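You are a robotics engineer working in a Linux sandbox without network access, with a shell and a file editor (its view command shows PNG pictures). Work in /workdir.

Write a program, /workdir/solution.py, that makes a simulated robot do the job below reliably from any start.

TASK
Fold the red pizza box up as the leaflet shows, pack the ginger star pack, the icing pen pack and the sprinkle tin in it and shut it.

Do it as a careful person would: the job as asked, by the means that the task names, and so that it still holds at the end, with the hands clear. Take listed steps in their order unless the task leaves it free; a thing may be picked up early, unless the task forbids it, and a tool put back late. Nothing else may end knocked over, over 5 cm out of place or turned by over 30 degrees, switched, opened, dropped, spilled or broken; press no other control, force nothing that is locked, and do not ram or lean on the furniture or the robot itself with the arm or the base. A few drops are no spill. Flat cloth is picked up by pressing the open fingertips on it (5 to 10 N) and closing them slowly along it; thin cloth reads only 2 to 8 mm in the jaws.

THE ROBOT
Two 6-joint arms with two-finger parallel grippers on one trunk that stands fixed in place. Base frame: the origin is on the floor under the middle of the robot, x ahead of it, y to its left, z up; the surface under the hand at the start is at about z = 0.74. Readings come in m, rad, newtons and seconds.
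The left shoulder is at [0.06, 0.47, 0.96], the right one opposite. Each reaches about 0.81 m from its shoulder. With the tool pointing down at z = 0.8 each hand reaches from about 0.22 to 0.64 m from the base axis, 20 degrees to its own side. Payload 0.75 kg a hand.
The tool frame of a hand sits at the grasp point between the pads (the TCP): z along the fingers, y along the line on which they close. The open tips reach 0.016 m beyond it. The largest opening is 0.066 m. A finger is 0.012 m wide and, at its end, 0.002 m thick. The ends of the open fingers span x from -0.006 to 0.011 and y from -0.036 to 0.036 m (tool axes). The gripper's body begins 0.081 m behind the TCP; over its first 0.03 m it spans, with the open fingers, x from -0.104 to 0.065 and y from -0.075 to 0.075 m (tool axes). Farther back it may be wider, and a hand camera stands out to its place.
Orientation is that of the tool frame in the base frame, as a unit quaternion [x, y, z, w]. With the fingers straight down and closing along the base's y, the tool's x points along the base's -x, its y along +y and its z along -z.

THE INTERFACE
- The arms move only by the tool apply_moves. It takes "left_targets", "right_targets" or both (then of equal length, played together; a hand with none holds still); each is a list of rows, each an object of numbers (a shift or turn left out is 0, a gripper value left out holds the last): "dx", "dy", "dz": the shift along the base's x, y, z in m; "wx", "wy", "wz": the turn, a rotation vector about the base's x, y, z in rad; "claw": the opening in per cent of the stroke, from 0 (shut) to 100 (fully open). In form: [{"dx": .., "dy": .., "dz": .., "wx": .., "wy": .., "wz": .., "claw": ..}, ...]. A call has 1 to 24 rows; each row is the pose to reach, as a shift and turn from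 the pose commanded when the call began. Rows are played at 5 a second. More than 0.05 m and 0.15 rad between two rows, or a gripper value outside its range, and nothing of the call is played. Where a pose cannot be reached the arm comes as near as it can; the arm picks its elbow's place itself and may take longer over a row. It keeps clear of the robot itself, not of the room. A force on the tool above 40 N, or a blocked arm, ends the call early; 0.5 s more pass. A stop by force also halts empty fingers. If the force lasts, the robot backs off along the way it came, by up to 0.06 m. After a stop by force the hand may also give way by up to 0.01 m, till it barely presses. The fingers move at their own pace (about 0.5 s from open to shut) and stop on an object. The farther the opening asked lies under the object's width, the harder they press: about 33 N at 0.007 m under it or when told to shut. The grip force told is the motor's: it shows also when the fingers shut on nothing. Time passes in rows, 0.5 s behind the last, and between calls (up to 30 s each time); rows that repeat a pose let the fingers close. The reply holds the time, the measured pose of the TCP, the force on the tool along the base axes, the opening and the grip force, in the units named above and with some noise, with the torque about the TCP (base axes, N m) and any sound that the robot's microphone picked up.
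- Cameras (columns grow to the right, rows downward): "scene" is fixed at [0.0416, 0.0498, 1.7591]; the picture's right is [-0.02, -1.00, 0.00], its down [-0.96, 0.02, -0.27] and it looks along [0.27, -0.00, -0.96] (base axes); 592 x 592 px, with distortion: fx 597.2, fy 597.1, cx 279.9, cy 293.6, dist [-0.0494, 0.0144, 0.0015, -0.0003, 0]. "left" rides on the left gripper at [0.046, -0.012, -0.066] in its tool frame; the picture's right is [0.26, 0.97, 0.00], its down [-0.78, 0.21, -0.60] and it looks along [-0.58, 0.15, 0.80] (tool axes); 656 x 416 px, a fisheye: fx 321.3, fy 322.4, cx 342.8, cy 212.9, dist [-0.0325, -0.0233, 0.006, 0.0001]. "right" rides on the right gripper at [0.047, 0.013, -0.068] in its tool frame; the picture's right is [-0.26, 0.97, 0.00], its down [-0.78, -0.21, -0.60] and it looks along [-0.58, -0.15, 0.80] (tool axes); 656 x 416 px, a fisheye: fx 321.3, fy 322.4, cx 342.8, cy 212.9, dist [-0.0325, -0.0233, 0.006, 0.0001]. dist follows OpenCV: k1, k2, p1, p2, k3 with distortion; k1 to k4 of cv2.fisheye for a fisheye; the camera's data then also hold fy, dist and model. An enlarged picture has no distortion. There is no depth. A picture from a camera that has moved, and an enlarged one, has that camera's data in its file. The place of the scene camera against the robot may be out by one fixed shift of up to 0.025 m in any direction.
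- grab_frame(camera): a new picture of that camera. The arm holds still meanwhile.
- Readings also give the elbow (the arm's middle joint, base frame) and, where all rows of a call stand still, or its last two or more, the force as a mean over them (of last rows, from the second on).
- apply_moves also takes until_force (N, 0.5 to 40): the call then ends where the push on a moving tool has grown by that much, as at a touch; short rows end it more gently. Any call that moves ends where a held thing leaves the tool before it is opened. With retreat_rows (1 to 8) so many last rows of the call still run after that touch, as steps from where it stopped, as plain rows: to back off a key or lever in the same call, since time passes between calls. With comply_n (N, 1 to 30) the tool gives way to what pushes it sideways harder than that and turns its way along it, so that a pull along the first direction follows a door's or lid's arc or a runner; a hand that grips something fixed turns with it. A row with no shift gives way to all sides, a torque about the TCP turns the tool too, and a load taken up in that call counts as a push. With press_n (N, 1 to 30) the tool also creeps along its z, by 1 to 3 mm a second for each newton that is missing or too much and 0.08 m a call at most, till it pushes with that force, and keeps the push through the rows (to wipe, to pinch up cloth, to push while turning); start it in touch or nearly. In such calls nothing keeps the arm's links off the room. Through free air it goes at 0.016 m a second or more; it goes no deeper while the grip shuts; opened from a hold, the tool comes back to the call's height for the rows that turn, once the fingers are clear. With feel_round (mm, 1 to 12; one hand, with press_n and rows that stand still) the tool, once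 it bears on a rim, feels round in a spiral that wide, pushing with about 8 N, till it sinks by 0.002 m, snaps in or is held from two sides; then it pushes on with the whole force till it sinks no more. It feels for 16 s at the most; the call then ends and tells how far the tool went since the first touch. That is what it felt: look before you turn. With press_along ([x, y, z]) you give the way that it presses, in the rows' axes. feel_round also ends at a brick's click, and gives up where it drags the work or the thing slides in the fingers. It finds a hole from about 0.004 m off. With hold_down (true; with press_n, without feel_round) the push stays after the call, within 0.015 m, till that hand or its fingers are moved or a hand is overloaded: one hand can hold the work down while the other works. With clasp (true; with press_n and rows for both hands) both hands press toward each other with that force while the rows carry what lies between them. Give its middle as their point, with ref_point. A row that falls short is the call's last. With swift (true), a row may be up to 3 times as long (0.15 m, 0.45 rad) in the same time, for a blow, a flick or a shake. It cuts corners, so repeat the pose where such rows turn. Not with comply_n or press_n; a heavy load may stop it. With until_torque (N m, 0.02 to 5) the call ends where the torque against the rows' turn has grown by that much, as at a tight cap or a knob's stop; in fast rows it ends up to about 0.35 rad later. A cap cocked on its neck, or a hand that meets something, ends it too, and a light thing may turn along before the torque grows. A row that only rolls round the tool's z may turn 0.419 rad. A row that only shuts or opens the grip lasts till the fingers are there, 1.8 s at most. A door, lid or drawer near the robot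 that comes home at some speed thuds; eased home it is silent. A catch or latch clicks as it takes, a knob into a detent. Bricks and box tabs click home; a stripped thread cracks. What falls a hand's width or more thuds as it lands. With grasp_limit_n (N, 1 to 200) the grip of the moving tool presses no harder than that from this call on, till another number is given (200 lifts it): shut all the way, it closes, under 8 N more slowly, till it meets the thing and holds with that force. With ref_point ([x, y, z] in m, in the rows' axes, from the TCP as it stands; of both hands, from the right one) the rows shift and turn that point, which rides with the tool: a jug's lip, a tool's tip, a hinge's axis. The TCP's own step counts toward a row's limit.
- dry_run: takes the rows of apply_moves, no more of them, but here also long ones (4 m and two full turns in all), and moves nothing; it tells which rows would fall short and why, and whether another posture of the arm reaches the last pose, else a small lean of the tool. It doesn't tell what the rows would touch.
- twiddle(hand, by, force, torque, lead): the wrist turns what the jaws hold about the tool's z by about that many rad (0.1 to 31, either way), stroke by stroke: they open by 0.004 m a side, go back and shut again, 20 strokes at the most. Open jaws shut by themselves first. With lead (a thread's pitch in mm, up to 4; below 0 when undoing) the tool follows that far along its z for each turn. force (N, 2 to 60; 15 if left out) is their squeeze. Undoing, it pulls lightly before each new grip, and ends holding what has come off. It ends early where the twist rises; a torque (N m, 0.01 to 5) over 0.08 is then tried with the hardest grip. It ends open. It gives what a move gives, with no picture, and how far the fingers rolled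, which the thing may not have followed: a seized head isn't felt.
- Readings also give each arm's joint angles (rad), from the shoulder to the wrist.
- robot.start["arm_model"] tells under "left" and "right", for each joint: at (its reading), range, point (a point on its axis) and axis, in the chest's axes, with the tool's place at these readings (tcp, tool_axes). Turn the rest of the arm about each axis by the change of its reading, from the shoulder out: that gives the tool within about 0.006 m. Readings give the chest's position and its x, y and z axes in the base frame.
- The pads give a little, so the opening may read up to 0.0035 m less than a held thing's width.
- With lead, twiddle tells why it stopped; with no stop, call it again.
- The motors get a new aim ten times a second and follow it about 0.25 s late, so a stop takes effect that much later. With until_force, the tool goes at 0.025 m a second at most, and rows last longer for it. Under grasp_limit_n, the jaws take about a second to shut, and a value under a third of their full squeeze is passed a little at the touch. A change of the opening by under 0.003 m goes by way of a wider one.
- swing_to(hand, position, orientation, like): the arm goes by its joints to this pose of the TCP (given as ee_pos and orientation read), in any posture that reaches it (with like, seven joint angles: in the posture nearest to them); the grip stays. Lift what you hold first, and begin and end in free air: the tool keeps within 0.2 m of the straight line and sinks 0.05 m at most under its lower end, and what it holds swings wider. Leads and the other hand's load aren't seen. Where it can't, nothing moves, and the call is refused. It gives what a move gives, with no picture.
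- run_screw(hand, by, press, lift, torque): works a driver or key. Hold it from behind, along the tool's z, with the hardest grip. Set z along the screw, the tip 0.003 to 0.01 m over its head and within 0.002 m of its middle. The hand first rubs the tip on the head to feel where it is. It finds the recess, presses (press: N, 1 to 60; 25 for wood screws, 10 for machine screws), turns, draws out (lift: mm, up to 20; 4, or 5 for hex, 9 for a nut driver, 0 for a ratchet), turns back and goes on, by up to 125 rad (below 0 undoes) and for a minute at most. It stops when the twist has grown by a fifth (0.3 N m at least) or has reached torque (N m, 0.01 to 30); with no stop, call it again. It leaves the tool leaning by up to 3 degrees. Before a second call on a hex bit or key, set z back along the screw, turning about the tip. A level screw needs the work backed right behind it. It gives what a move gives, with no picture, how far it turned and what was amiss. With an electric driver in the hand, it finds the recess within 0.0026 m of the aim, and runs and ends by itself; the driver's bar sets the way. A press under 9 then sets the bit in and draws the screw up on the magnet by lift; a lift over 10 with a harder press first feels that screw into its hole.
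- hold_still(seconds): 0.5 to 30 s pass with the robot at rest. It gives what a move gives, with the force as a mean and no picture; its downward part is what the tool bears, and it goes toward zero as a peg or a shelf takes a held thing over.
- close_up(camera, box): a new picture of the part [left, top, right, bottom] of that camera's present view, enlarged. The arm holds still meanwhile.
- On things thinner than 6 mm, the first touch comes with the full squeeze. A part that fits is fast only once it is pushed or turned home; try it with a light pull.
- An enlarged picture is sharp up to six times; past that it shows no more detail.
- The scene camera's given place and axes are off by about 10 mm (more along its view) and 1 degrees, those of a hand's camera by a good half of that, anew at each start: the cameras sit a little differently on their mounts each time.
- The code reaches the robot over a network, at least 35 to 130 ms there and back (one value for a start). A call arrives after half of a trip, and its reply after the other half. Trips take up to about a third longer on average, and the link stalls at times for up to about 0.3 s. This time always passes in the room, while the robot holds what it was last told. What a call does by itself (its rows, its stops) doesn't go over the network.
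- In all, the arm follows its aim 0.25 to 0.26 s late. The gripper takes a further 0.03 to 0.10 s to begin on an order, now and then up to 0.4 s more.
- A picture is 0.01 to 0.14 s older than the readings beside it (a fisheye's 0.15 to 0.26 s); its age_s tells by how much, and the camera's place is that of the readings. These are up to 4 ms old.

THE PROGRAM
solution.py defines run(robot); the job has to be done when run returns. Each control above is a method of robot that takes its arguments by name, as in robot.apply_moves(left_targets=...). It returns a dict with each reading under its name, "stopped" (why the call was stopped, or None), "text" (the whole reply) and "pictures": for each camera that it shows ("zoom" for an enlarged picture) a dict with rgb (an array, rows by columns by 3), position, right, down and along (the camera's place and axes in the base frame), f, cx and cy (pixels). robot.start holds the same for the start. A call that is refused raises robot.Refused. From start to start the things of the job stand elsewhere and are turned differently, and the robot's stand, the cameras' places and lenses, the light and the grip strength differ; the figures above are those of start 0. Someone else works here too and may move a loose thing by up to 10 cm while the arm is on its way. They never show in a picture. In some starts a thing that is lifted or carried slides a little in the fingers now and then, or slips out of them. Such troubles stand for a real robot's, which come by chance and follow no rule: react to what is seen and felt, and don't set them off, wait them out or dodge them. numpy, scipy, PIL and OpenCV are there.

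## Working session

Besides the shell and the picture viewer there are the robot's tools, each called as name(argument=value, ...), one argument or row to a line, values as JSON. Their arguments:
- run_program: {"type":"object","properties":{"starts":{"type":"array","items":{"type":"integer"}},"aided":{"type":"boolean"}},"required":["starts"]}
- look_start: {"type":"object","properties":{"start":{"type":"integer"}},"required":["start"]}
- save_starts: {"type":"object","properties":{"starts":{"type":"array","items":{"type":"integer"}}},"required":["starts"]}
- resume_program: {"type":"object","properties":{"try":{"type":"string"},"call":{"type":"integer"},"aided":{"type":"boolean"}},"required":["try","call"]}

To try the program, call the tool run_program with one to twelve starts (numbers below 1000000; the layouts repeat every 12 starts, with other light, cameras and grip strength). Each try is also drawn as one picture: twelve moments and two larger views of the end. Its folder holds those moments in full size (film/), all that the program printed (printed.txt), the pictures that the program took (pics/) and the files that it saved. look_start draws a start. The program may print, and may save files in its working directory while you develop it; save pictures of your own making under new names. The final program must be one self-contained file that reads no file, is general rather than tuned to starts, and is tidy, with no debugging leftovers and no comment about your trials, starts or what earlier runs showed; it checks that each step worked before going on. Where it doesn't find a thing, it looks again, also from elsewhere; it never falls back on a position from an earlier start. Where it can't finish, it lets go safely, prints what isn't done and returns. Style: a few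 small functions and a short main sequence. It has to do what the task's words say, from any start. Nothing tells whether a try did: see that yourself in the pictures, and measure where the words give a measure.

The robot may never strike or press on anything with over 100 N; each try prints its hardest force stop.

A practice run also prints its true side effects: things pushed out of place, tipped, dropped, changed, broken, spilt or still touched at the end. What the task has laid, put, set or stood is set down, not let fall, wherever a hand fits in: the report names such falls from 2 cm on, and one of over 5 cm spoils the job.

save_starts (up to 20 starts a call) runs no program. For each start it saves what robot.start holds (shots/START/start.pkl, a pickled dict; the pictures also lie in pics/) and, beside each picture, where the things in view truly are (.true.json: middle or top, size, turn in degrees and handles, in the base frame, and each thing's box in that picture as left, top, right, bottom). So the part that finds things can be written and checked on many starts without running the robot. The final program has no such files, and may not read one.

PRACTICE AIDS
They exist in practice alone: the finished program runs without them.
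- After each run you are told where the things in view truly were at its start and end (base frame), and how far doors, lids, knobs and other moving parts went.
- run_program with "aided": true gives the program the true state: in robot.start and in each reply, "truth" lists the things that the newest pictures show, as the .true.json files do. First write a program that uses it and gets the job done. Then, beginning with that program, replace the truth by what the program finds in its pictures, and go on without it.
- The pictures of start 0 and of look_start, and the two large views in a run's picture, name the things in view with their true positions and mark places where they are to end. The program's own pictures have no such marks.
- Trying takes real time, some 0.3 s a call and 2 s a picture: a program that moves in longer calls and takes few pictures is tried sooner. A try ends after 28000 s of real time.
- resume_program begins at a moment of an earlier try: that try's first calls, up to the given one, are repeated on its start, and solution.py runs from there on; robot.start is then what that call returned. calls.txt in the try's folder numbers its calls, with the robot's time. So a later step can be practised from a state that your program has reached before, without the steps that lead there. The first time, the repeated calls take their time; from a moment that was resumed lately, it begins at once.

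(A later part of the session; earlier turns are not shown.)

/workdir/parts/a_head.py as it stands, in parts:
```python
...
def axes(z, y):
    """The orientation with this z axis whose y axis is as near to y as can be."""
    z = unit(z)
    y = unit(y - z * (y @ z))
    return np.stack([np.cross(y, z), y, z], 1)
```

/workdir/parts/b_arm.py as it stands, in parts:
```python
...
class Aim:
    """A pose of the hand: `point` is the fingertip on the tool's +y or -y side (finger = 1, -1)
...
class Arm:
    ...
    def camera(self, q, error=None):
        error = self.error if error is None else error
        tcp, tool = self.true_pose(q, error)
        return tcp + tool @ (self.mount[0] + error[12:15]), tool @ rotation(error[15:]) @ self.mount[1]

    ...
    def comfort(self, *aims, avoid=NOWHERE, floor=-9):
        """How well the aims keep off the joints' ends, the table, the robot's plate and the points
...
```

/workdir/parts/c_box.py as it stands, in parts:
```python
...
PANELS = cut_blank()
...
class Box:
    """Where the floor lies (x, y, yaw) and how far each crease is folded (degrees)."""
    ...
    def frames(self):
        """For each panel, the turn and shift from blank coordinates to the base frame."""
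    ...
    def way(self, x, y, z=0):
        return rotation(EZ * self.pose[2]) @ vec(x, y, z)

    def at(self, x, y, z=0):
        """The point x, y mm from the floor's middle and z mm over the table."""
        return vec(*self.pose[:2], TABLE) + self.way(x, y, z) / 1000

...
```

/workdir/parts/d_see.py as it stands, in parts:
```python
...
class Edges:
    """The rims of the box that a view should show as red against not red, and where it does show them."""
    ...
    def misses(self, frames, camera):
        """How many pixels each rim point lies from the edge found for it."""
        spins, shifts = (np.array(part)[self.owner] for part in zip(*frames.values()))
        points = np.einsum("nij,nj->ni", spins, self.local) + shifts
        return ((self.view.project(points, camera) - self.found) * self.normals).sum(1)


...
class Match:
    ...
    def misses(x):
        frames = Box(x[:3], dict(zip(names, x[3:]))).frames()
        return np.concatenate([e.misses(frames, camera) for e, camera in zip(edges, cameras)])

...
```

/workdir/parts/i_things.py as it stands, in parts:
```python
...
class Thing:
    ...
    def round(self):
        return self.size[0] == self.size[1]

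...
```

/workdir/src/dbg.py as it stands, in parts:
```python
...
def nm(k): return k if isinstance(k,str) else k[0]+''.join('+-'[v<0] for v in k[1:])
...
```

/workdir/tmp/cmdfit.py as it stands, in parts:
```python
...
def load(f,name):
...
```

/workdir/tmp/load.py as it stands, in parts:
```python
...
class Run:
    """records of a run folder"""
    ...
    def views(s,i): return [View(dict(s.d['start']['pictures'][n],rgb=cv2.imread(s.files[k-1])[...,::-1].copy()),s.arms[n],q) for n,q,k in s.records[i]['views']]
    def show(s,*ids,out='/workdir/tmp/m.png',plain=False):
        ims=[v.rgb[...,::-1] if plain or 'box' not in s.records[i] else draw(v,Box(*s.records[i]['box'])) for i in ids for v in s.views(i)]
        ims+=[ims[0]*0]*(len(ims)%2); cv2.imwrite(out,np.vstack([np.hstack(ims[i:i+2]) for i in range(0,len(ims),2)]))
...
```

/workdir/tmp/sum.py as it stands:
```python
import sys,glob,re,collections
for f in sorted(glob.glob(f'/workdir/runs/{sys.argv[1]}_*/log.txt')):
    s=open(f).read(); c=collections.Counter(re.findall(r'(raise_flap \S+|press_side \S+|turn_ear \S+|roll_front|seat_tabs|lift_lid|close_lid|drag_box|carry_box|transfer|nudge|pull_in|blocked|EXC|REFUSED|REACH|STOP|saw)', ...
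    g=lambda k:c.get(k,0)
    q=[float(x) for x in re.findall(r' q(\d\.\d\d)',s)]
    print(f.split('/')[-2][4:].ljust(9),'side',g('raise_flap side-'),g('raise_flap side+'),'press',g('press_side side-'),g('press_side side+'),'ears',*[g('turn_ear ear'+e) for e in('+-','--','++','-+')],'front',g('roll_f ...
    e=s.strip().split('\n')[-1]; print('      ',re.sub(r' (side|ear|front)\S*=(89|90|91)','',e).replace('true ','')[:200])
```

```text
truly, at the start (base frame, m): red pizza box middle [0.446, -0.072, 0.741], turned 169.0 degrees; ginger star pack middle [0.693, 0.25, 0.753], turned 75.0 degrees; red pizza box inside top [0.446, -0.073, 0.743], turned 169.0 degrees; icing pen pack middle [0.541, 0.273, 0.75], turned -53.0 degrees; sprinkle tin middle [0.38, 0.269, 0.753], turned -17.0 degrees; red pizza box right side middle [0.34, -0.051, 0.741], turned to -0.0 degrees (shut 90.0, open 0.0); red pizza box right back ear middle [0.319, -0.162, 0.741], turned to 0.0 degrees (shut 90.0, open 0.0); red pizza box right front ear middle [0.361, 0.059, 0.741], turned to -0.0 degrees (shut 90.0, open 0.0); red pizza box back wall middle [0.424, -0.183, 0.741], turned to -0.0 degrees (shut 90.0, open 0.0); red pizza box front wall middle [0.467, 0.039, 0.741], turned to -0.0 degrees (shut 90.0, open 0.0); red pizza box right lid wing middle [0.307, -0.274, 0.741], turned to 0.0 degrees (shut 90.0, open 0.0); red pizza box inner wall middle [0.479, 0.098, 0.741], turned to -0.0 degrees (shut 90.0, open 0.0); red pizza box wall top middle [0.473, 0.069, 0.741], turned to -0.0 degrees (shut 90.0, open 0.0); red pizza box lid middle [0.404, -0.289, 0.741], turned to 0.0 degrees (shut 90.0, open 0.0); red pizza box left side middle [0.552, -0.092, 0.741], turned to -0.0 degrees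 (shut 90.0, open 0.0); red pizza box left back ear middle [0.531, -0.203, 0.741], turned to 0.0 degrees (shut 90.0, open 0.0)
truly, at the end (base frame, m): red pizza box middle [0.402, 0.063, 0.741], turned -180.0 degrees; red pizza box inside top [0.402, 0.061, 0.743], turned -180.0 degrees; red pizza box wall top middle [0.402, 0.147, 0.794], turned to 91.3 degrees (shut 90.0, open 0.0); red pizza box front wall middle [0.402, 0.15, 0.768], turned to 89.5 degrees (shut 90.0, open 0.0); red pizza box lid flap middle [0.402, 0.138, 0.775], turned to 88.3 degrees (shut 90.0, open 0.0); red pizza box inner wall middle [0.402, 0.143, 0.768], turned to 87.9 degrees (shut 90.0, open 0.0); red pizza box right lid wing middle [0.325, 0.059, 0.775], turned to 91.1 degrees (shut 90.0, open 0.0); red pizza box right side middle [0.32, 0.063, 0.768], turned to 89.6 degrees (shut 90.0, open 0.0); red pizza box lid middle [0.402, 0.056, 0.796], turned to 91.4 degrees (shut 90.0, open 0.0); red pizza box left side middle [0.484, 0.064, 0.768], turned to 89.8 degrees (shut 90.0, open 0.0); red pizza box right back ear middle [0.35, -0.02, 0.768], turned to 90.8 degrees (shut 90.0, open 0.0)
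truly, parts that move: red pizza box right side turns from 90 (shut) to 0 (open) degrees: -0 at the start, -0 to 152.4 on the way, 89.6 at the end; red pizza box right back ear turns from 90 (shut) to 0 (open) degrees: 0 at the start, -44.9 to 164.7 on the way, 90.8 at the end; red pizza box right front ear turns from 90 (shut) to 0 (open) degrees: -0 at the start, -44.5 to 165.8 on the way, 89.6 at the end; red pizza box back wall turns from 90 (shut) to 0 (open) degrees: -0 at the start, -0.9 to 90.5 on the way, 87.7 at the end; red pizza box front wall turns from 90 (shut) to 0 (open) degrees: -0 at the start, -0.2 to 90.5 on the way, 89.5 at the end; red pizza box right lid wing turns from 90 (shut) to 0 (open) degrees: 0 at the start, 0 to 153.4 on the way, 91.1 at the end; red pizza box inner wall turns from 90 (shut) to 0 (open) degrees: -0 at the start, -0 to 100.1 on the way, 87.9 at the end; red pizza box wall top turns from 90 (shut) to 0 (open) degrees: -0 at the start, -0.4 to 96.7 on the way, 91.3 at the end
The box is folded, packed and shut.

start 118: the program ran to its end; ended at 2188 s after 1038 calls; force stops 0; side effects: none; picture: runs/058_start118/film.png
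truly, at the start (base frame, m): red pizza box middle [0.398, -0.049, 0.741], turned -174.0 degrees; ginger star pack middle [0.539, 0.25, 0.753], turned 175.0 degrees; red pizza box inside top [0.398, -0.05, 0.743], turned -174.0 degrees; icing pen pack middle [0.408, 0.267, 0.75], turned -91.0 degrees; sprinkle tin middle [0.32, 0.227, 0.753], turned 15.0 degrees; red pizza box right side middle [0.291, -0.06, 0.741], turned to -0.0 degrees (shut 90.0, open 0.0); red pizza box right front ear middle [0.279, 0.052, 0.741], turned to -0.0 degrees (shut 90.0, open 0.0); red pizza box right back ear middle [0.302, -0.172, 0.741], turned to 0.0 degrees (shut 90.0, open 0.0); red pizza box front wall middle [0.387, 0.064, 0.741], turned to -0.0 degrees (shut 90.0, open 0.0); red pizza box back wall middle [0.41, -0.161, 0.741], turned to -0.0 degrees (shut 90.0, open 0.0); red pizza box wall top middle [0.384, 0.094, 0.741], turned to -0.0 degrees (shut 90.0, open 0.0); red pizza box inner wall middle [0.381, 0.123, 0.741], turned to -0.0 degrees (shut 90.0, open 0.0); red pizza box left side middle [0.506, -0.038, 0.741], turned to -0.0 degrees (shut 90.0, open 0.0); red pizza box right lid wing middle [0.324, -0.282, 0.741], turned to 0.0 degrees (shut 90.0, open 0.0); red pizza box left front ear middle [0.494, 0.074, 0.741], turned to -0.0 degrees (shut 90.0, open 0.0); red pizza box left back ear middle [0.517, -0.15, 0.741], turned to 0.0 degrees (shut 90.0, open 0.0)
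truly, at the end (base frame, m): red pizza box middle [0.402, 0.07, 0.741], turned -179.0 degrees; red pizza box inside top [0.402, 0.068, 0.743], turned -179.0 degrees; red pizza box wall top middle [0.4, 0.153, 0.795], turned to 89.6 degrees (shut 90.0, open 0.0); red pizza box front wall middle [0.4, 0.157, 0.768], turned to 89.5 degrees (shut 90.0, open 0.0); red pizza box lid flap middle [0.4, 0.145, 0.772], turned to 87.4 degrees (shut 90.0, open 0.0); red pizza box right side middle [0.321, 0.068, 0.768], turned to 90.0 degrees (shut 90.0, open 0.0); red pizza box right lid wing middle [0.325, 0.064, 0.774], turned to 90.1 degrees (shut 90.0, open 0.0); red pizza box lid middle [0.402, 0.063, 0.794], turned to 92.4 degrees (shut 90.0, open 0.0); red pizza box left side middle [0.484, 0.072, 0.768], turned to 89.6 degrees (shut 90.0, open 0.0); red pizza box right back ear middle [0.352, -0.015, 0.768], turned to 89.9 degrees (shut 90.0, open 0.0)
truly, parts that move: red pizza box right side turns from 90 (shut) to 0 (open) degrees: -0 at the start, -0 to 154.2 on the way, 90 at the end; red pizza box right front ear turns from 90 (shut) to 0 (open) degrees: -0 at the start, -51.1 to 164.1 on the way, 89.6 at the end; red pizza box right back ear turns from 90 (shut) to 0 (open) degrees: 0 at the start, -51.5 to 164.8 on the way, 89.9 at the end; red pizza box front wall turns from 90 (shut) to 0 (open) degrees: -0 at the start, -0.1 to 90.5 on the way, 89.5 at the end; red pizza box back wall turns from 90 (shut) to 0 (open) degrees: -0 at the start, -0.7 to 90.5 on the way, 87.6 at the end; red pizza box wall top turns from 90 (shut) to 0 (open) degrees: -0 at the start, -0.3 to 97.4 on the way, 89.6 at the end; red pizza box inner wall turns from 90 (shut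) to 0 (open) degrees: -0 at the start, -0.2 to 115 on the way, 89.7 at the end; red pizza box left side turns from 90 (shut) to 0 (open) degrees: -0 at the start, -0 to 149.6 on the way, 89.6 at the end
The box is folded, packed and shut.

start 119: the program ran to its end; ended at 2644 s after 1257 calls; force stops 0; side effects: none; picture: runs/058_start119/film.png
truly, at the start (base frame, m): red pizza box middle [0.365, -0.057, 0.741], turned -143.0 degrees; ginger star pack middle [0.558, 0.252, 0.753], turned -143.0 degrees; red pizza box inside top [0.366, -0.058, 0.743], turned -143.0 degrees; icing pen pack middle [0.358, 0.274, 0.75], turned -69.0 degrees; sprinkle tin middle [0.265, 0.28, 0.753], turned -70.0 degrees; red pizza box left front ear middle [0.383, 0.098, 0.741], turned to -0.0 degrees (shut 90.0, open 0.0); red pizza box right side middle [0.278, -0.122, 0.741], turned to -0.0 degrees (shut 90.0, open 0.0); red pizza box front wall middle [0.296, 0.033, 0.741], turned to -0.0 degrees (shut 90.0, open 0.0); red pizza box left side middle [0.451, 0.008, 0.741], turned to -0.0 degrees (shut 90.0, open 0.0); red pizza box back wall middle [0.433, -0.147, 0.741], turned to -0.0 degrees (shut 90.0, open 0.0); red pizza box wall top middle [0.278, 0.057, 0.741], turned to -0.0 degrees (shut 90.0, open 0.0); red pizza box right front ear middle [0.211, -0.032, 0.741], turned to -0.0 degrees (shut 90.0, open 0.0); red pizza box right back ear middle [0.346, -0.212, 0.741], turned to 0.0 degrees (shut 90.0, open 0.0); red pizza box inner wall middle [0.261, 0.081, 0.741], turned to -0.0 degrees (shut 90.0, open 0.0); red pizza box left back ear middle [0.519, -0.082, 0.741], turned to 0.0 degrees (shut 90.0, open 0.0); red pizza box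 lid middle [0.498, -0.234, 0.741], turned to 0.0 degrees (shut 90.0, open 0.0)
truly, at the end (base frame, m): red pizza box middle [0.396, 0.073, 0.741], turned -180.0 degrees; red pizza box inside top [0.396, 0.071, 0.743], turned -180.0 degrees; red pizza box wall top middle [0.395, 0.156, 0.795], turned to 89.8 degrees (shut 90.0, open 0.0); red pizza box front wall middle [0.395, 0.159, 0.768], turned to 89.5 degrees (shut 90.0, open 0.0); red pizza box lid flap middle [0.395, 0.148, 0.777], turned to 88.6 degrees (shut 90.0, open 0.0); red pizza box right lid wing middle [0.32, 0.069, 0.776], turned to 94.2 degrees (shut 90.0, open 0.0); red pizza box right side middle [0.314, 0.072, 0.768], turned to 89.7 degrees (shut 90.0, open 0.0); red pizza box lid middle [0.396, 0.065, 0.796], turned to 91.0 degrees (shut 90.0, open 0.0); red pizza box left side middle [0.477, 0.073, 0.768], turned to 91.0 degrees (shut 90.0, open 0.0)
truly, parts that move: red pizza box left front ear turns from 90 (shut) to 0 (open) degrees: -0 at the start, -73.7 to 163.8 on the way, 89.6 at the end; red pizza box right side turns from 90 (shut) to 0 (open) degrees: -0 at the start, -0 to 154.7 on the way, 89.7 at the end; red pizza box front wall turns from 90 (shut) to 0 (open) degrees: -0 at the start, -0.2 to 90.5 on the way, 89.5 at the end; red pizza box left side turns from 90 (shut) to 0 (open) degrees: -0 at the start, -0 to 161.2 on the way, 91 at the end; red pizza box back wall turns from 90 (shut) to 0 (open) degrees: -0 at the start, -0.6 to 90.5 on the way, 87.6 at the end; red pizza box wall top turns from 90 (shut) to 0 (open) degrees: -0 at the start, -0.2 to 97.5 on the way, 89.8 at the end; red pizza box right front ear turns from 90 (shut) to 0 (open) degrees: -0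 at the start, -52.8 to 164.8 on the way, 89.6 at the end; red pizza box right back ear turns from 90 (shut) to 0 (open) degrees: 0 at the start, -53.2 to 164.5 on the way, 90.5 at the end
The box is folded, packed and shut.
```

```bash
cd /workdir; python3 tmp/sum.py 058; cat runs/058_start80/log.txt | cut -c1-400; ls runs/058_start80 runs/058_start80/pics | head -40; ls runs/058_start80/pics | wc -l
```

```text
start101  side 5 5 press 1 1 ears 1 1 1 1 front 1 1 wing 7 6 flap 3 pack 4 2 0 9 lid 1 3 0 mv 2 10 stop 0 qmin 0.7
       END t2862 real3183 back=88 top=90 wing-=95 inner=89 lid=94 wing+=90 flap=86 [-2. 39.] z16 yaw0 tilt0 [ -2. -18.] z13 yaw0 tilt0 [ -1. -65.] z16 yaw-37 tilt0
start102  side 6 6 press 1 1 ears 1 1 1 1 front 1 1 wing 5 4 flap 3 pack 4 2 0 9 lid 1 1 0 mv 3 8 stop 1 qmin 0.74
       END t2457 real2725 inner=86 top=93 back=88 wing-=90 lid=92 flap=87 wing+=96 [ 1. 38.] z16 yaw0 tilt0 [-1. -7.] z13 yaw-1 tilt0 [ -2. -56.] z16 yaw-64 tilt0
start113  side 6 4 press 1 1 ears 1 1 1 1 front 1 1 wing 4 5 flap 3 pack 3 2 0 8 lid 1 1 0 mv 3 8 stop 0 qmin 0.81
       END t2370 real2728 back=88 top=91 inner=88 wing-=95 lid=92 wing+=88 flap=87 [ 2. 39.] z16 yaw0 tilt0 [ 2. -6.] z13 yaw0 tilt0 [ -2. -56.] z16 yaw-37 tilt0
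start114  side 5 7 press 1 1 ears 1 1 1 1 front 1 1 wing 5 5 flap 3 pack 5 2 0 10 lid 1 1 0 mv 2 9 stop 2 qmin 0.74
       END t2511 real2760 back=88 wing-=94 lid=91 top=92 inner=87 flap=89 wing+=94 [-0. 37.] z16 yaw1 tilt0 [-1. -8.] z13 yaw0 tilt0 [  0. -56.] z16 yaw-63 tilt0
start115  side 5 4 press 1 1 ears 1 1 1 1 front 1 1 wing 7 4 flap 4 pack 4 2 2 11 lid 1 1 0 mv 2 9 stop 0 qmin 0.75
       END t2569 real2856 back=88 wing-=91 inner=88 top=91 lid=91 wing+=96 flap=88 [ 0. 42.] z16 yaw0 tilt0 [ 0. -3.] z13 yaw0 tilt0 [ -1. -57.] z16 yaw74 tilt0
start118  side 5 6 press 1 1 ears 1 1 1 1 front 1 1 wing 5 4 flap 3 pack 3 3 0 9 lid 1 1 0 mv 2 8 stop 0 qmin 0.77
       END t2188 real2605 back=88 top=90 inner=90 wing-=90 lid=92 flap=87 wing+=96 [-0. 39.] z16 yaw0 tilt0 [-0. -6.] z13 yaw0 tilt0 [ -2. -58.] z16 yaw-76 tilt0
start119  side 5 7 press 1 1 ears 1 1 1 1 front 1 1 wing 5 10 flap 3 pack 3 2 0 8 lid 1 1 0 mv 4 12 stop 0 qmin 0.77
       END t2644 real3086 back=88 top=90 inner=89 lid=91 wing-=94 flap=89 wing+=96 [ 0. 40.] z16 yaw0 tilt0 [-1. -6.] z13 yaw0 tilt0 [ -3. -53.] z16 yaw20 tilt0
start68   side 6 6 press 1 1 ears 1 1 1 1 front 1 1 wing 5 4 flap 3 pack 5 3 2 15 lid 1 1 0 mv 6 20 stop 1 qmin 0.7
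       END t3058 real3589 back=88 lid=91 wing+=98 wing-=93 top=83 inner=96 flap=88 [ 0. 39.] z16 yaw-1 tilt0 [ 2. -6.] z13 yaw-1 tilt0 [  2. -60.] z16 yaw25 tilt0
start80   side 0 0 press 0 0 ears 0 0 0 0 front 0 0 wing 0 0 flap 0 pack 0 0 0 0 lid 0 0 0 mv 0 0 stop 0 qmin 0.75
       END t468 real637  [-41. 309.] z13 yaw42 tilt0 [-180.  166.] z10 yaw-5 tilt0 [-172.  254.] z13 yaw31 tilt0
start92   side 7 7 press 1 1 ears 1 1 1 1 front 1 1 wing 6 4 flap 3 pack 5 3 2 16 lid 1 1 0 mv 6 23 stop 0 qmin 0.68
       END t3333 real3804 back=88 wing-=94 lid=91 wing+=97 top=83 inner=96 flap=88 [-4. 37.] z16 yaw-0 tilt0 [-8. -9.] z13 yaw-1 tilt0 [ -1. -59.] z16 yaw-18 tilt0
start98   side 6 5 press 1 1 ears 1 1 1 1 front 2 1 wing 5 4 flap 3 pack 4 2 0 9 lid 1 1 0 mv 3 8 stop 2 qmin 0.76
       END t2311 real2616 top=90 inner=89 back=88 wing-=93 lid=92 flap=88 wing+=94 [-4. 38.] z16 yaw0 tilt0 [-4. -7.] z13 yaw0 tilt0 [ -3. -56.] z16 yaw81 tilt0
start99   side 6 4 press 1 1 ears 1 1 1 1 front 1 1 wing 4 5 flap 3 pack 4 3 0 11 lid 1 1 0 mv 3 7 stop 1 qmin 0.79
       END t2200 real2584 top=90 inner=89 back=88 wing-=95 lid=92 flap=87 wing+=90 [ 1. 40.] z16 yaw0 tilt0 [-1. -6.] z13 yaw0 tilt0 [ -1. -57.] z16 yaw80 tilt0
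began 13:17:16
[ -4   0 -10  56 -35  15   1  -1  -1   3   5  -1  10   7  -7  -9  -2  -6]
[ 17   1  -2 -45  31   5   5   7   4  -1   2   6   2   0  -8   1  -3  -4]
 => #0 t146 q0.75 430 -305 -50  | T  | err  
 => #1 t298 q0.76 430 -305 -50  | T  | err  
 => #2 t450 q0.76 431 -304 -50  | T  | err  

END t468 real637  true [-41. 309.] z13 yaw42 tilt0 true [-180.  166.] z10 yaw-5 tilt0 true [-172.  254.] z13 yaw31 tilt0
runs/058_start80:
calls.txt
film
film.png
log.txt
pics
printed.txt
records.pkl
solution.py

runs/058_start80/pics:
000_left.json
000_left.png
000_right.json
000_right.png
000_scene.json
000_scene.png
006_right.json
006_right.png
010_right.json
010_right.png
014_right.json
014_right.png
017_right.json
017_right.png
021_right.json
021_right.png
024_right.json
024_right.png
028_right.json
028_right.png
032_right.json
032_right.png
037_right.json
037_right.png
041_right.json
041_right.png
044_right.json
044_right.png
048_right.json
174
```

View /workdir/runs/058_start80/film.png

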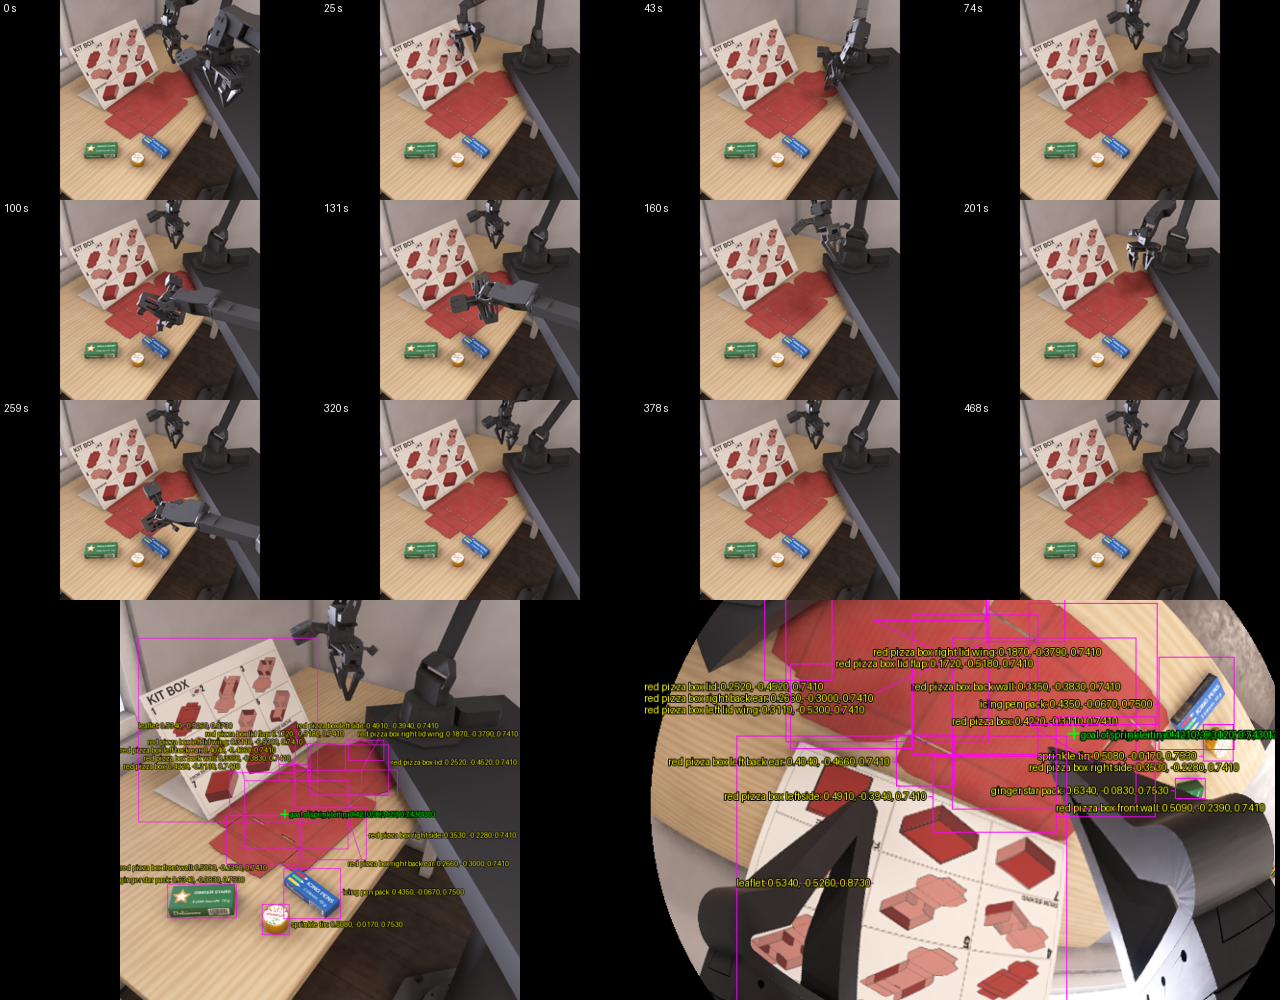

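```bash
cd /workdir; for f in runs/05[5678]_*/log.txt; do echo -n "$(echo $f | cut -d/ -f2 | sed 's/_start/:/')=$(grep -m1 -o '#0 t[0-9]* q[0-9.]*' $f | sed 's/.*q//') "; done; echo; cat tmp/load.py
```

```text
055:20=0.85 055:32=0.84 055:8=0.86 055:84=0.99 055:85=0.91 055:87=0.98 055:89=0.98 055:90=0.98 056:100=0.99 056:103=0.97 056:105=0.99 056:106=0.97 056:107=0.97 056:44=0.81 056:56=0.84 056:96=0.99 056:97=0.97 056:98=0.98 057:103=0.97 057:108=0.99 057:109=0.95 057:110=0.99 057:111=0.94 057:112=0.99 057:114=0.99 057:44=0.81 057:68=0.88 057:98=0.99 058:101=0.98 058:102=0.98 058:113=0.98 058:114=0.99 058:115=0.98 058:118=0.99 058:119=0.95 058:68=0.86 058:80=0.75 058:92=0.86 058:98=0.97 058:99=0.98 
import pickle,glob,sys
exec(''.join(open(f).read() for f in sorted(glob.glob('/workdir/parts/[a-z]_*.py')))+open('/workdir/src/dbg.py').read().replace("open('log.txt','w')","sys.stdout").split('_look=Arm.look')[0])
def NOTE(*a): pass
def SEEN(*a): pass
class Mock:
    def __init__(s,n=10): s.start=pickle.load(open(f'/workdir/shots/{n}/start.pkl','rb')) if not isinstance(n,dict) else n
def restore(path,n=10,name='right'):
    d=pickle.load(open(path,'rb')); m=Mock(n); arm=Arm(m,name); arm.error=d['error']; arm.mask=d['mask']
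    return arm,[View(dict(m.start['pictures'][name],rgb=v['rgb']),arm,v['q']) for v in d['views']],d
class Run:
    """records of a run folder"""
    def __init__(s,folder):
        s.folder=glob.glob(f'/workdir/runs/{folder}')[0]; s.d=d=pickle.load(open(s.folder+'/records.pkl','rb')); s.records=d['records']; m=Mock(d['start']); s.arms={n:Arm(m,n) for n in('right','left')}
        for n,a in s.arms.items(): a.error,a.mask=d['arms'][n][0],d['arms'][n][1].astype(np.float32)
        s.files=sorted((f for f in glob.glob(s.folder+'/pics/*.png') if '/000_' not in f),key=lambda f:int(os.path.basename(f).split('_')[0]))
    def views(s,i): return [View(dict(s.d['start']['pictures'][n],rgb=cv2.imread(s.files[k-1])[...,::-1].copy()),s.arms[n],q) for n,q,k in s.records[i]['views']]
    def show(s,*ids,out='/workdir/tmp/m.png',plain=False):
        ims=[v.rgb[...,::-1] if plain or 'box' not in s.records[i] else draw(v,Box(*s.records[i]['box'])) for i in ids for v in s.views(i)]
        ims+=[ims[0]*0]*(len(ims)%2); cv2.imwrite(out,np.vstack([np.hstack(ims[i:i+2]) for i in range(0,len(ims),2)]))
def calib_views(r):
    """views of the calibration of a run, and the box"""
    import json
    out=[]
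    for f in r.files[:r.records[0]['views'][-1][2]]:
        j=json.load(open(f[:-3]+'json')); arm=r.arms[os.path.basename(f)[:-4].split('_')[1]]
        p={**j,'position':vec(*j['position']),'rgb':cv2.imread(f)[...,::-1].copy()}
        tool=picture_axes(p)@arm.mount[1].T; q=inverse(p['position']-tool@arm.mount[0]-arm.shoulder,tool)
        out.append(View(p,arm,q))
    return out,Box(r.records[0]['box'][0])
```

```bash
cd /workdir; python3 - <<'EOF'
exec(open('tmp/load.py').read())
r=Run('058_start80'); r.show(2)
box=Box(*r.records[2]['box'])
for v in r.views(2):
    e=Edges(v,box,2.5); m=e.misses(box.frames(),v.camera())
    good=np.bincount(e.owner[np.abs(m)<1.5],minlength=len(PANELS))
    print(v.arm.name,{nm(k):(int(g),int(x)) for k,g,x in zip(PANELS,good,e.expected) if x})
EOF
```

```text
right {'floor': (3, 3), 'front': (1, 1), 'top': (1, 1), 'inner': (26, 33), 'back': (28, 28), 'lid': (4, 7), 'flap': (10, 37), 'side+': (28, 32), 'ear++': (18, 25), 'ear+-': (37, 37), 'wing+': (43, 44), 'side-': (43, 43), 'ear-+': (3, 3), 'ear--': (36, 37), 'wing-': (21, 42)}
left {'floor': (2, 2), 'front': (1, 2), 'top': (1, 2), 'inner': (16, 33), 'back': (5, 9), 'lid': (8, 12), 'flap': (28, 52), 'side+': (43, 43), 'ear++': (13, 24), 'ear+-': (23, 24), 'wing+': (43, 43), 'tab+': (0, 4), 'side-': (38, 42), 'ear-+': (24, 24), 'ear--': (4, 27), 'wing-': (26, 43), 'tab-': (8, 8)}
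```

View /workdir/tmp/m.png

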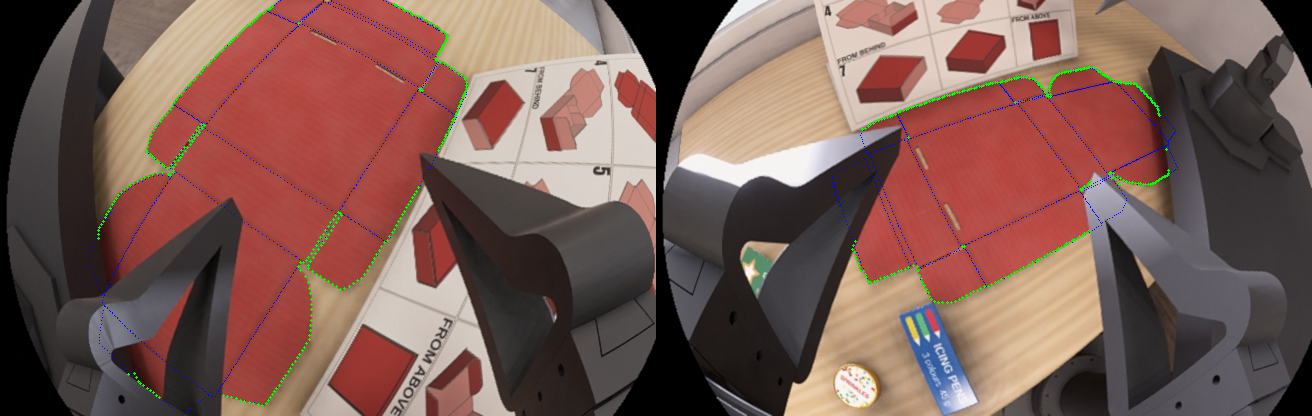

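```bash
cd /workdir; sed -n '/^lift_lid/,$p' runs/058_start101/log.txt | cut -c1-420; for s in 68 92; do echo == $s; grep -A12 '^roll_front' runs/058_start$s/log.txt | cut -c1-260 | head -16; done; grep -c 'HEARD' runs/058_*/log.txt | tr '\n' ' '
```

```text
== 68
roll_front [c 0.6]carry_box [c 0.6]
     front side-=90 front=89 top=93 inner=69 | l [-4 79 27] e[ 0 -5  5] w18 G23 F[ 5 -7  1]
     squeezed  | l [-4 79 27] e[ 0 -5  5] w18 G23 F[ 4 -5  1]
     rocked top=71 inner=109 | l [-4 83 26] e[ 1 -1  5] w8 G23 F[ 5 -8  1] <HEARD click, click>
     slid top=81 inner=99 | l [-4 83 21] e[ 1 -1  0] w9 G16 F[  8 -11   7]
     opened  | l [-6 87 12] e[-2  4 -9] w20 G0 F[-2  1  2] => #37 t1666 q0.91 401 -53 -1 front=89 top=53 inner=71 | T front=90 top=82 inner=97 | err [-2 -1  0] top=-28 inner=-26
seat_tabs
     pressed  | l [17 83 56] e[0 1 0] w50 G0 F[-3  1 27] => #38 t1699 q0.92 401 -52 -1 front=89 top=52 inner=89 | T front=90 top=82 inner=97 | err [-2 -1  1] top=-29 inner=-8
 [goal 0.445 -0.023 -0.175]carry_box => #39 t1737 q0.97 446 -25 -10  | T  | err  top=6 inner=-5
raise_flap wing+ c0 w52 G4, c0 w51 G7, c0 w48 G11, l4 w41 G0, => #40 t1780 q0.97 444 -22 -10 wing+=6 | T wing+=4 | err  top=6 inner=-5
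raise_flap wing+ c4 w52 G8, l56 w47 G4, => #41 t1818 q0.97 444 -21 -11 wing+=25 | T wing+=25 | err [-2  0  0] top=6 inner=-5
raise_flap wing+ c24 w47 G0, c24 w45 G2, c25 w44 G7, l80 w37 G0, => #42 t1859 q0.97 443 -18 -12 wing+=38 | T wing+=40 | err [-2 -1  0] top=6 inner=-5
raise_flap wing+ o150 w14 G0, => #43 t1896 q0.96 440 -17 -13 wing+=82 | T wing+=82 | err [-2  0  1] top=6 inner=-5
== 92
roll_front [c 0.6]carry_box [c 0.6]
     front side-=90 front=89 top=95 inner=65 | l [-3 79 29] e[-1 -5  8] w18 G23 F[ 4 -4  2]
     squeezed  | l [-3 79 29] e[-1 -5  8] w18 G22 F[ 3 -5  2]
     rocked top=70 inner=110 | l [-3 83 29] e[-1 -1  8] w8 G19 F[ 4 -5  4] <HEARD click, click>
     slid top=82 inner=99 | l [-3 83 22] e[-1 -1  1] w9 G13 F[ 4 -7 12]
     opened  | l [-9 85 15] e[-6  3 -8] w20 G0 F[-3  5  1] => #41 t1891 q0.84 405 -53 -1 front=89 top=47 inner=75 | T front=90 top=82 inner=97 | err  top=-35 inner=-22
seat_tabs
     pressed  | l [19 82 57] e[1 1 1] w50 G0 F[-3  2 27] => #42 t1924 q0.84 405 -51 -0 front=88 top=53 inner=71 | T front=90 top=82 inner=97 | err  top=-30 inner=-26
 [goal 0.447 -0.0243 -0.175]carry_box => #43 t1964 q0.89 446 -25 -10  | T  | err [-2 -1  1] top=6 inner=-5
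raise_flap wing+ c0 w53 G6, c0 w53 G11, l7 w42 G0, => #44 t2008 q0.89 444 -23 -11 wing+=8 | T wing+=7 | err [-3 -1  0] top=6 inner=-5
raise_flap wing+ c7 w53 G6, l60 w48 G2, => #45 t2046 q0.89 441 -21 -12 wing+=29 | T wing+=26 | err  top=6 inner=-5
raise_flap wing+ c26 w49 G6, l88 w37 G0, => #46 t2084 q0.90 437 -20 -14 wing+=39 | T wing+=43 | err [-3 -1  1] ear--=4 wing+=-4 top=6 inner=-5
 [goal 0.457 -0.0143 -0.175]carry_box => #47 t2112 q0.88 457 -14 -11  | T  | err [-2 -1  0] top=6 inner=-5
runs/058_start101/log.txt:1 runs/058_start102/log.txt:1 runs/058_start113/log.txt:1 runs/058_start114/log.txt:1 runs/058_start115/log.txt:1 runs/058_start118/log.txt:1 runs/058_start119/log.txt:1 runs/058_start68/log.txt:1 runs/058_start80/log.txt:0 runs/058_start92/log.txt:1 runs/058_start98/log.txt:1 runs/058_start99/log.txt:1 
```

```bash
cd /workdir; grep -o 'HEARD[^>]*>' runs/05[5-8]_*/log.txt | sed 's/runs.//; s/.log.txt:HEARD//' | awk '{k=$1; $1=""; a[k]=a[k] $0} END{for(k in a) print k, a[k]}' | sort; grep -h '^END' runs/05[5-8]_*/log.txt | grep -o 'top=[0-9]*' | sort | uniq -c
```

```text
055_start20  click, click>
055_start32  click, click>
055_start8  click, click>
055_start84  click, click>
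055_start85  click, click>
055_start87  click, click>
055_start89  click, click>
055_start90  click, click>
056_start100  click, click>
056_start103  click, click>
056_start105  click, click>
056_start106  click, click>
056_start107  click, click>
056_start44  click, click>
056_start56  click, click>
056_start96  click, click>
056_start97  click, click>
056_start98  click, click>
057_start103  click, click>
057_start108  click, click>
057_start109  click, click>
057_start110  click, click>
057_start111  click, click>
057_start112  click, click>
057_start114  click, click>
057_start44  click, click>
057_start98  click, click>
058_start101  click, click>
058_start102  click, click>
058_start113  click, click>
058_start114  click, click>
058_start115  click, click>
058_start118  click, click>
058_start119  click, click>
058_start68  click, click>
058_start92  click, click>
058_start98  click, click>
058_start99  click, click>
      3 top=83
      1 top=84
      1 top=85
      4 top=89
      8 top=90
     13 top=91
      5 top=92
      2 top=93
      1 top=95
```

```bash
cd /workdir; for f in runs/05[5-8]_*/log.txt; do echo "$(echo $f | cut -d/ -f2 | sed 's/_start/:/') $(grep -E '^     (slid|opened|pressed)' $f | sed -E 's/ => .*\| T/ T/; s/\| err.*//; s/ e\[[^]]*\]//; s/ w[0-9]+ G[0-9]+ F\[[^]]*\]//; s/\| l //; s/  +/ /g' | tr '\n' ';' | cut -c1-230)"; done | head -42; grep -n -A14 'lift_lid' runs/058_start101/log.txt | cut -c1-420; 
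```

```text
055:20  opened [-10 87 14] T front=90 top=82 inner=97 ; pressed [18 80 58] T front=90 top=82 inner=97 ;
055:32  slid top=81 inner=100 [-3 82 20]; opened [-6 86 9] T front=90 top=82 inner=97 ; pressed [17 81 57] T front=90 top=82 inner=97 ;
055:8  slid top=81 inner=99 [-4 82 30]; opened inner=97 [-10 85 16] T front=90 top=82 inner=97 ; pressed [17 82 57] T front=90 top=82 inner=97 ;
055:84  slid top=80 inner=100 [ 2 83 27]; opened [ 1 87 25] T front=90 top=81 inner=98 ; pressed top=92 inner=88 [ 1 83 56] T front=90 top=92 inner=88 ;
055:85  opened [ 3 81 29] T front=90 top=80 inner=99 ; pressed top=91 inner=89 [ 1 82 56] T front=90 top=91 inner=88 ;
055:87  opened [-5 83 28] T front=90 top=86 inner=93 ; pressed top=91 inner=89 [ 1 81 56] T front=90 top=91 inner=88 ;
055:89  opened [-1 86 26] T front=90 top=81 inner=98 ; pressed top=91 inner=88 [ 0 82 56] T front=90 top=91 inner=88 ;
055:90  opened [-2 80 29] T inner=99 front=90 top=80 ; pressed inner=88 top=91 [-1 82 56] T inner=88 front=90 top=91 ;
056:100  opened [-5 81 26] T inner=98 top=81 front=90 ; pressed inner=89 top=90 [ 1 80 57] T inner=89 top=90 front=90 ;
056:103  opened [-2 84 24] T front=90 top=81 inner=98 ; pressed top=92 inner=87 [ 0 80 56] T front=90 top=92 inner=87 ;
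056:105  slid inner=100 top=81 [ 2 83 22]; opened [-1 87 14] T inner=98 top=81 front=90 ; pressed inner=90 top=89 [ 0 81 57] T inner=90 top=89 front=90 ;
056:106  slid top=80 inner=100 [-9 82 18]; opened [-11 85 9] T front=90 top=80 inner=99 ; pressed top=91 inner=88 [ 0 82 56] T front=90 top=91 inner=88 ;
056:107  opened [-4 85 25] T front=90 top=83 inner=96 ; pressed top=91 inner=88 [ 2 81 56] T front=90 top=91 inner=88 ;
056:44  slid top=81 inner=100 [-6 83 23]; opened [-12 86 14] T front=90 top=81 inner=98 ; pressed [18 81 59] T front=90 top=81 inner=98 ;
056:56  opened [-8 83 26] T front=90 top=80 inner=99 ; pressed [19 81 57] T front=90 top=80 inner=99 ;
056:96  opened [ 5 80 34] T front=90 top=83 inner=96 ; pressed top=90 inner=89 [ 0 80 55] T front=90 top=90 inner=89 ;
056:97  opened [-5 86 25] T front=90 top=79 inner=100 ; pressed top=88 inner=91 [ 1 81 56] T front=90 top=89 inner=90 ;
056:98  opened [-3 84 23] T front=90 top=80 inner=99 ; pressed top=91 inner=88 [ 1 81 56] T front=90 top=91 inner=88 ;
057:103  opened [-2 87 19] T front=90 top=81 inner=98 ; pressed top=91 inner=88 [ 1 81 57] T front=90 top=91 inner=88 ;
057:108  opened [-2 81 27] T front=90 top=80 inner=99 ; pressed top=89 inner=90 [ 0 80 56] T front=90 top=89 inner=90 ;
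057:109  slid top=80 inner=100 [-3 84 20]; opened [-8 88 13] T front=90 top=81 inner=98 ; pressed top=89 inner=91 [ 2 82 56] T front=90 top=89 inner=90 ;
057:110  slid top=80 inner=100 [-2 84 24]; opened [-5 86 20] T front=90 top=80 inner=99 ; pressed top=90 inner=89 [ 2 82 56] T front=90 top=90 inner=89 ;
057:111  slid top=81 inner=99 [-6 83 20]; opened [-10 87 11] T front=90 top=82 inner=97 ; pressed top=91 inner=88 [ 2 83 56] T front=90 top=91 inner=88 ;
057:112  opened [-1 83 25] T front=90 top=81 inner=98 ; pressed top=90 inner=89 [ 0 81 57] T front=90 top=91 inner=88 ;
057:114  opened [-5 84 19] T front=90 top=80 inner=99 ; pressed top=92 inner=88 [ 2 83 56] T front=90 top=92 inner=88 ;
057:44  slid top=81 inner=100 [-6 83 23]; opened [-12 86 13] T front=90 top=81 inner=98 ; pressed [17 80 59] T front=90 top=81 inner=98 ;
057:68 
057:98  opened [-1 83 27] T front=90 top=80 inner=100 ; pressed top=91 inner=88 [ 0 81 56] T front=90 top=91 inner=88 ;
058:101  opened [-3 85 22] T front=90 top=80 inner=99 ; pressed top=90 inner=89 [ 1 81 57] T front=90 top=90 inner=89 ;
058:102  opened [-1 82 30] T inner=98 top=81 front=90 ; pressed inner=87 top=92 [ 0 83 56] T inner=87 top=92 front=90 ;
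058:113  slid top=82 inner=99 [-3 84 21]; opened [-6 87 13] T front=90 top=82 inner=97 ; pressed top=90 inner=89 [ 0 82 57] T front=90 top=91 inner=89 ;
058:114  opened [-1 82 30] T front=90 top=81 inner=98 ; pressed top=91 inner=88 [ 1 80 56] T front=90 top=91 inner=88 ;
058:115  opened [-2 82 21] T front=90 inner=99 top=80 ; pressed inner=88 top=92 [ 1 80 57] T front=90 inner=88 top=92 ;
058:118  slid top=81 inner=100 [-5 82 24]; opened [-8 84 19] T front=90 top=80 inner=99 ; pressed top=90 inner=90 [ 0 79 57] T front=90 top=90 inner=89 ;
058:119  opened [-2 83 25] T front=90 top=80 inner=99 ; pressed top=90 inner=90 [-1 80 55] T front=90 top=90 inner=89 ;
058:68  slid top=81 inner=99 [-4 83 21]; opened [-6 87 12] T front=90 top=82 inner=97 ; pressed [17 83 56] T front=90 top=82 inner=97 ;
058:80 
058:92  slid top=82 inner=99 [-3 83 22]; opened [-9 85 15] T front=90 top=82 inner=97 ; pressed [19 82 57] T front=90 top=82 inner=97 ;
058:98  opened front=56 top=55 inner=33 [-5 99 61] T front=52 top=55 inner=33 ; opened [ 1 81 28] T front=90 top=79 inner=100 ; pressed top=90 inner=89 [ 2 81 56] T front=90 top=90 inner=89 ;
058:99  slid top=81 inner=100 [-5 84 23]; opened [-10 89 13] T front=90 top=81 inner=98 ; pressed top=90 inner=90 [-1 80 56] T front=90 top=90 inner=90 ;
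97: #63 err(1 -0 0) [saw 0.571] [lies -22 24 -74 -28]lift_lid
98-     lifted lid=14 flap=50 | r [  -2 -204  204] e[ 0 -2  0] w2 G33 F[-6 -8 -2] => #64 t2516 q0.88 400 66 1 back=15 lid=-0 | T back=15 lid=-1 flap=64 | err  ear-+=-4 top=-7 ear+-=4
99-close_lid
100-     ajar back=90 lid=53 | r [ -1 -71  60] e[-3  2 -3] w52 G0 F[-3 -4  6] (90 56 63: -4 12) (90 57 63: 25 2) (90 58 101: 26 1) (90 61 107: 26 1) (90 67 112: 26 0) (90 73 112: 27 0) (90 80 106: 24 1) (90 80 105: 24 1)
101-     tucked lid=80 flap=105 | l [ 3 61 72] e[2 1 2] w32 G2 F[1 1 3]
102-     shut lid=90 flap=90 | l [ 1 73 56] e[-1  4  0] w26 G0 F[-2  0 13] => #65 t2629 q0.82 400 73 1 back=84 lid=95 | T ear--=90 back=88 lid=93 flap=87 | err [2 3 0] ear--=6 ear-+=-4 back=-4 front=4 top=-7 ear+-=4 flap=-17
103-close_lid
104-     ajar  | r [ -4 -70  53] e[ -6  -3 -11] w51 G0 F[ 0 -2 -3] (88 91 89: -101 -21) (88 91 89: -76 2) (88 91 89: -60 -15) (88 91 89: -52 -16) (88 91 89: -38 -14) (88 91 89: -21 -12) (88 91 89: -4 -7) (88 91 89: -4 -7)
105-     tucked  | l [ 0 57 71] e[-1 -3  1] w30 G0 F[2 0 3]
106-     shut  | l [ 0 72 56] e[-2  3  0] w26 G1 F[-3  0 17] => #66 t2734 q0.83 401 78 1 back=84 lid=96 | T back=88 lid=93 | err [2 3 0] ear--=6 back=-4 front=4 top=-7 ear+-=5 flap=-16
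107-close_lid
108-     ajar flap=90 | r [ -4 -69  53] e[ -5  -2 -10] w51 G0 F[ 0 -2 -3] (88 91 89: -103 -23) (88 91 89: -76 -3) (88 91 89: -61 -17) (88 91 89: -54 -18) (88 91 89: -38 -17) (88 91 89: -22 -14) (88 91 89: -5 -9) (88 91 89: -4 -9)
109-     tucked  | l [ 0 55 70] e[-2 -4  0] w31 G0 F[0 0 3]
110-     shut  | l [ 0 70 56] e[-2  1  0] w27 G1 F[-3 -1 16] => #67 t2844 q0.70 401 84 0 back=84 lid=95 | T back=88 lid=94 flap=86 | err [2 3 0] ear--=5 back=-4 front=4 top=-7 ear+-=5 flap=-16
111-
```

```bash
cd /workdir; python3 - <<'EOF'
exec(open('tmp/load.py').read())
rows=[]
for f in sorted(glob.glob('/workdir/runs/05[1-8]_*/records.pkl')):
    try: d=pickle.load(open(f,'rb'))
    except Exception as e: continue
    for r in d['records']:
        if r.get('loose')==('back','lid') and r['true']:
            a,t=r['box'][1],r['true'][1]
            if t['back']+t['lid']>130 or a['back']+a['lid']>130: rows.append((f.split('/')[-2].replace('_start',':'),a['back'],a['lid'],t['back'],t['lid'],t['flap']))
ok=np.array([r[1:] for r in rows if r[3]>86 and r[3]+r[4]>175])
print(len(ok),'shut: est back',np.sort(ok[:,0]).round(1)[[0,1,2,3,4,5,6,7,-2,-1]],'est sum',np.sort(ok[:,:2].sum(1)).round(1)[[0,1,2,3,4,5,-2,-1]])
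for r in rows:
    if not(r[3]>86 and r[3]+r[4]>175): print(r[0],np.round(r[1:]))
r=Run('058_start68'); arm=r.arms['left']; box=Box(*r.records[37]['box'])
for x in (0,20,40):
    print(x,[[round(float(arm.comfort(Aim(box.at(x,82,56),axes(box.way(0,-lean,-1),box.way(s,0)),.05))),2) for s in (1,-1)] for lean in (0,.3)])
EOF
```

```text
53 shut: est back [83.7 84.  84.1 84.6 84.7 85.2 85.3 85.5 90.6 91.1] est sum [175.3 175.3 175.7 175.8 175.8 175.9 194.1 201.2]
0 [[0.81, 0.9], [1.2, 1.2]]
20 [[0.59, 0.69], [1.2, 1.2]]
40 [[0.3, 0.44], [1.06, 1.11]]
```

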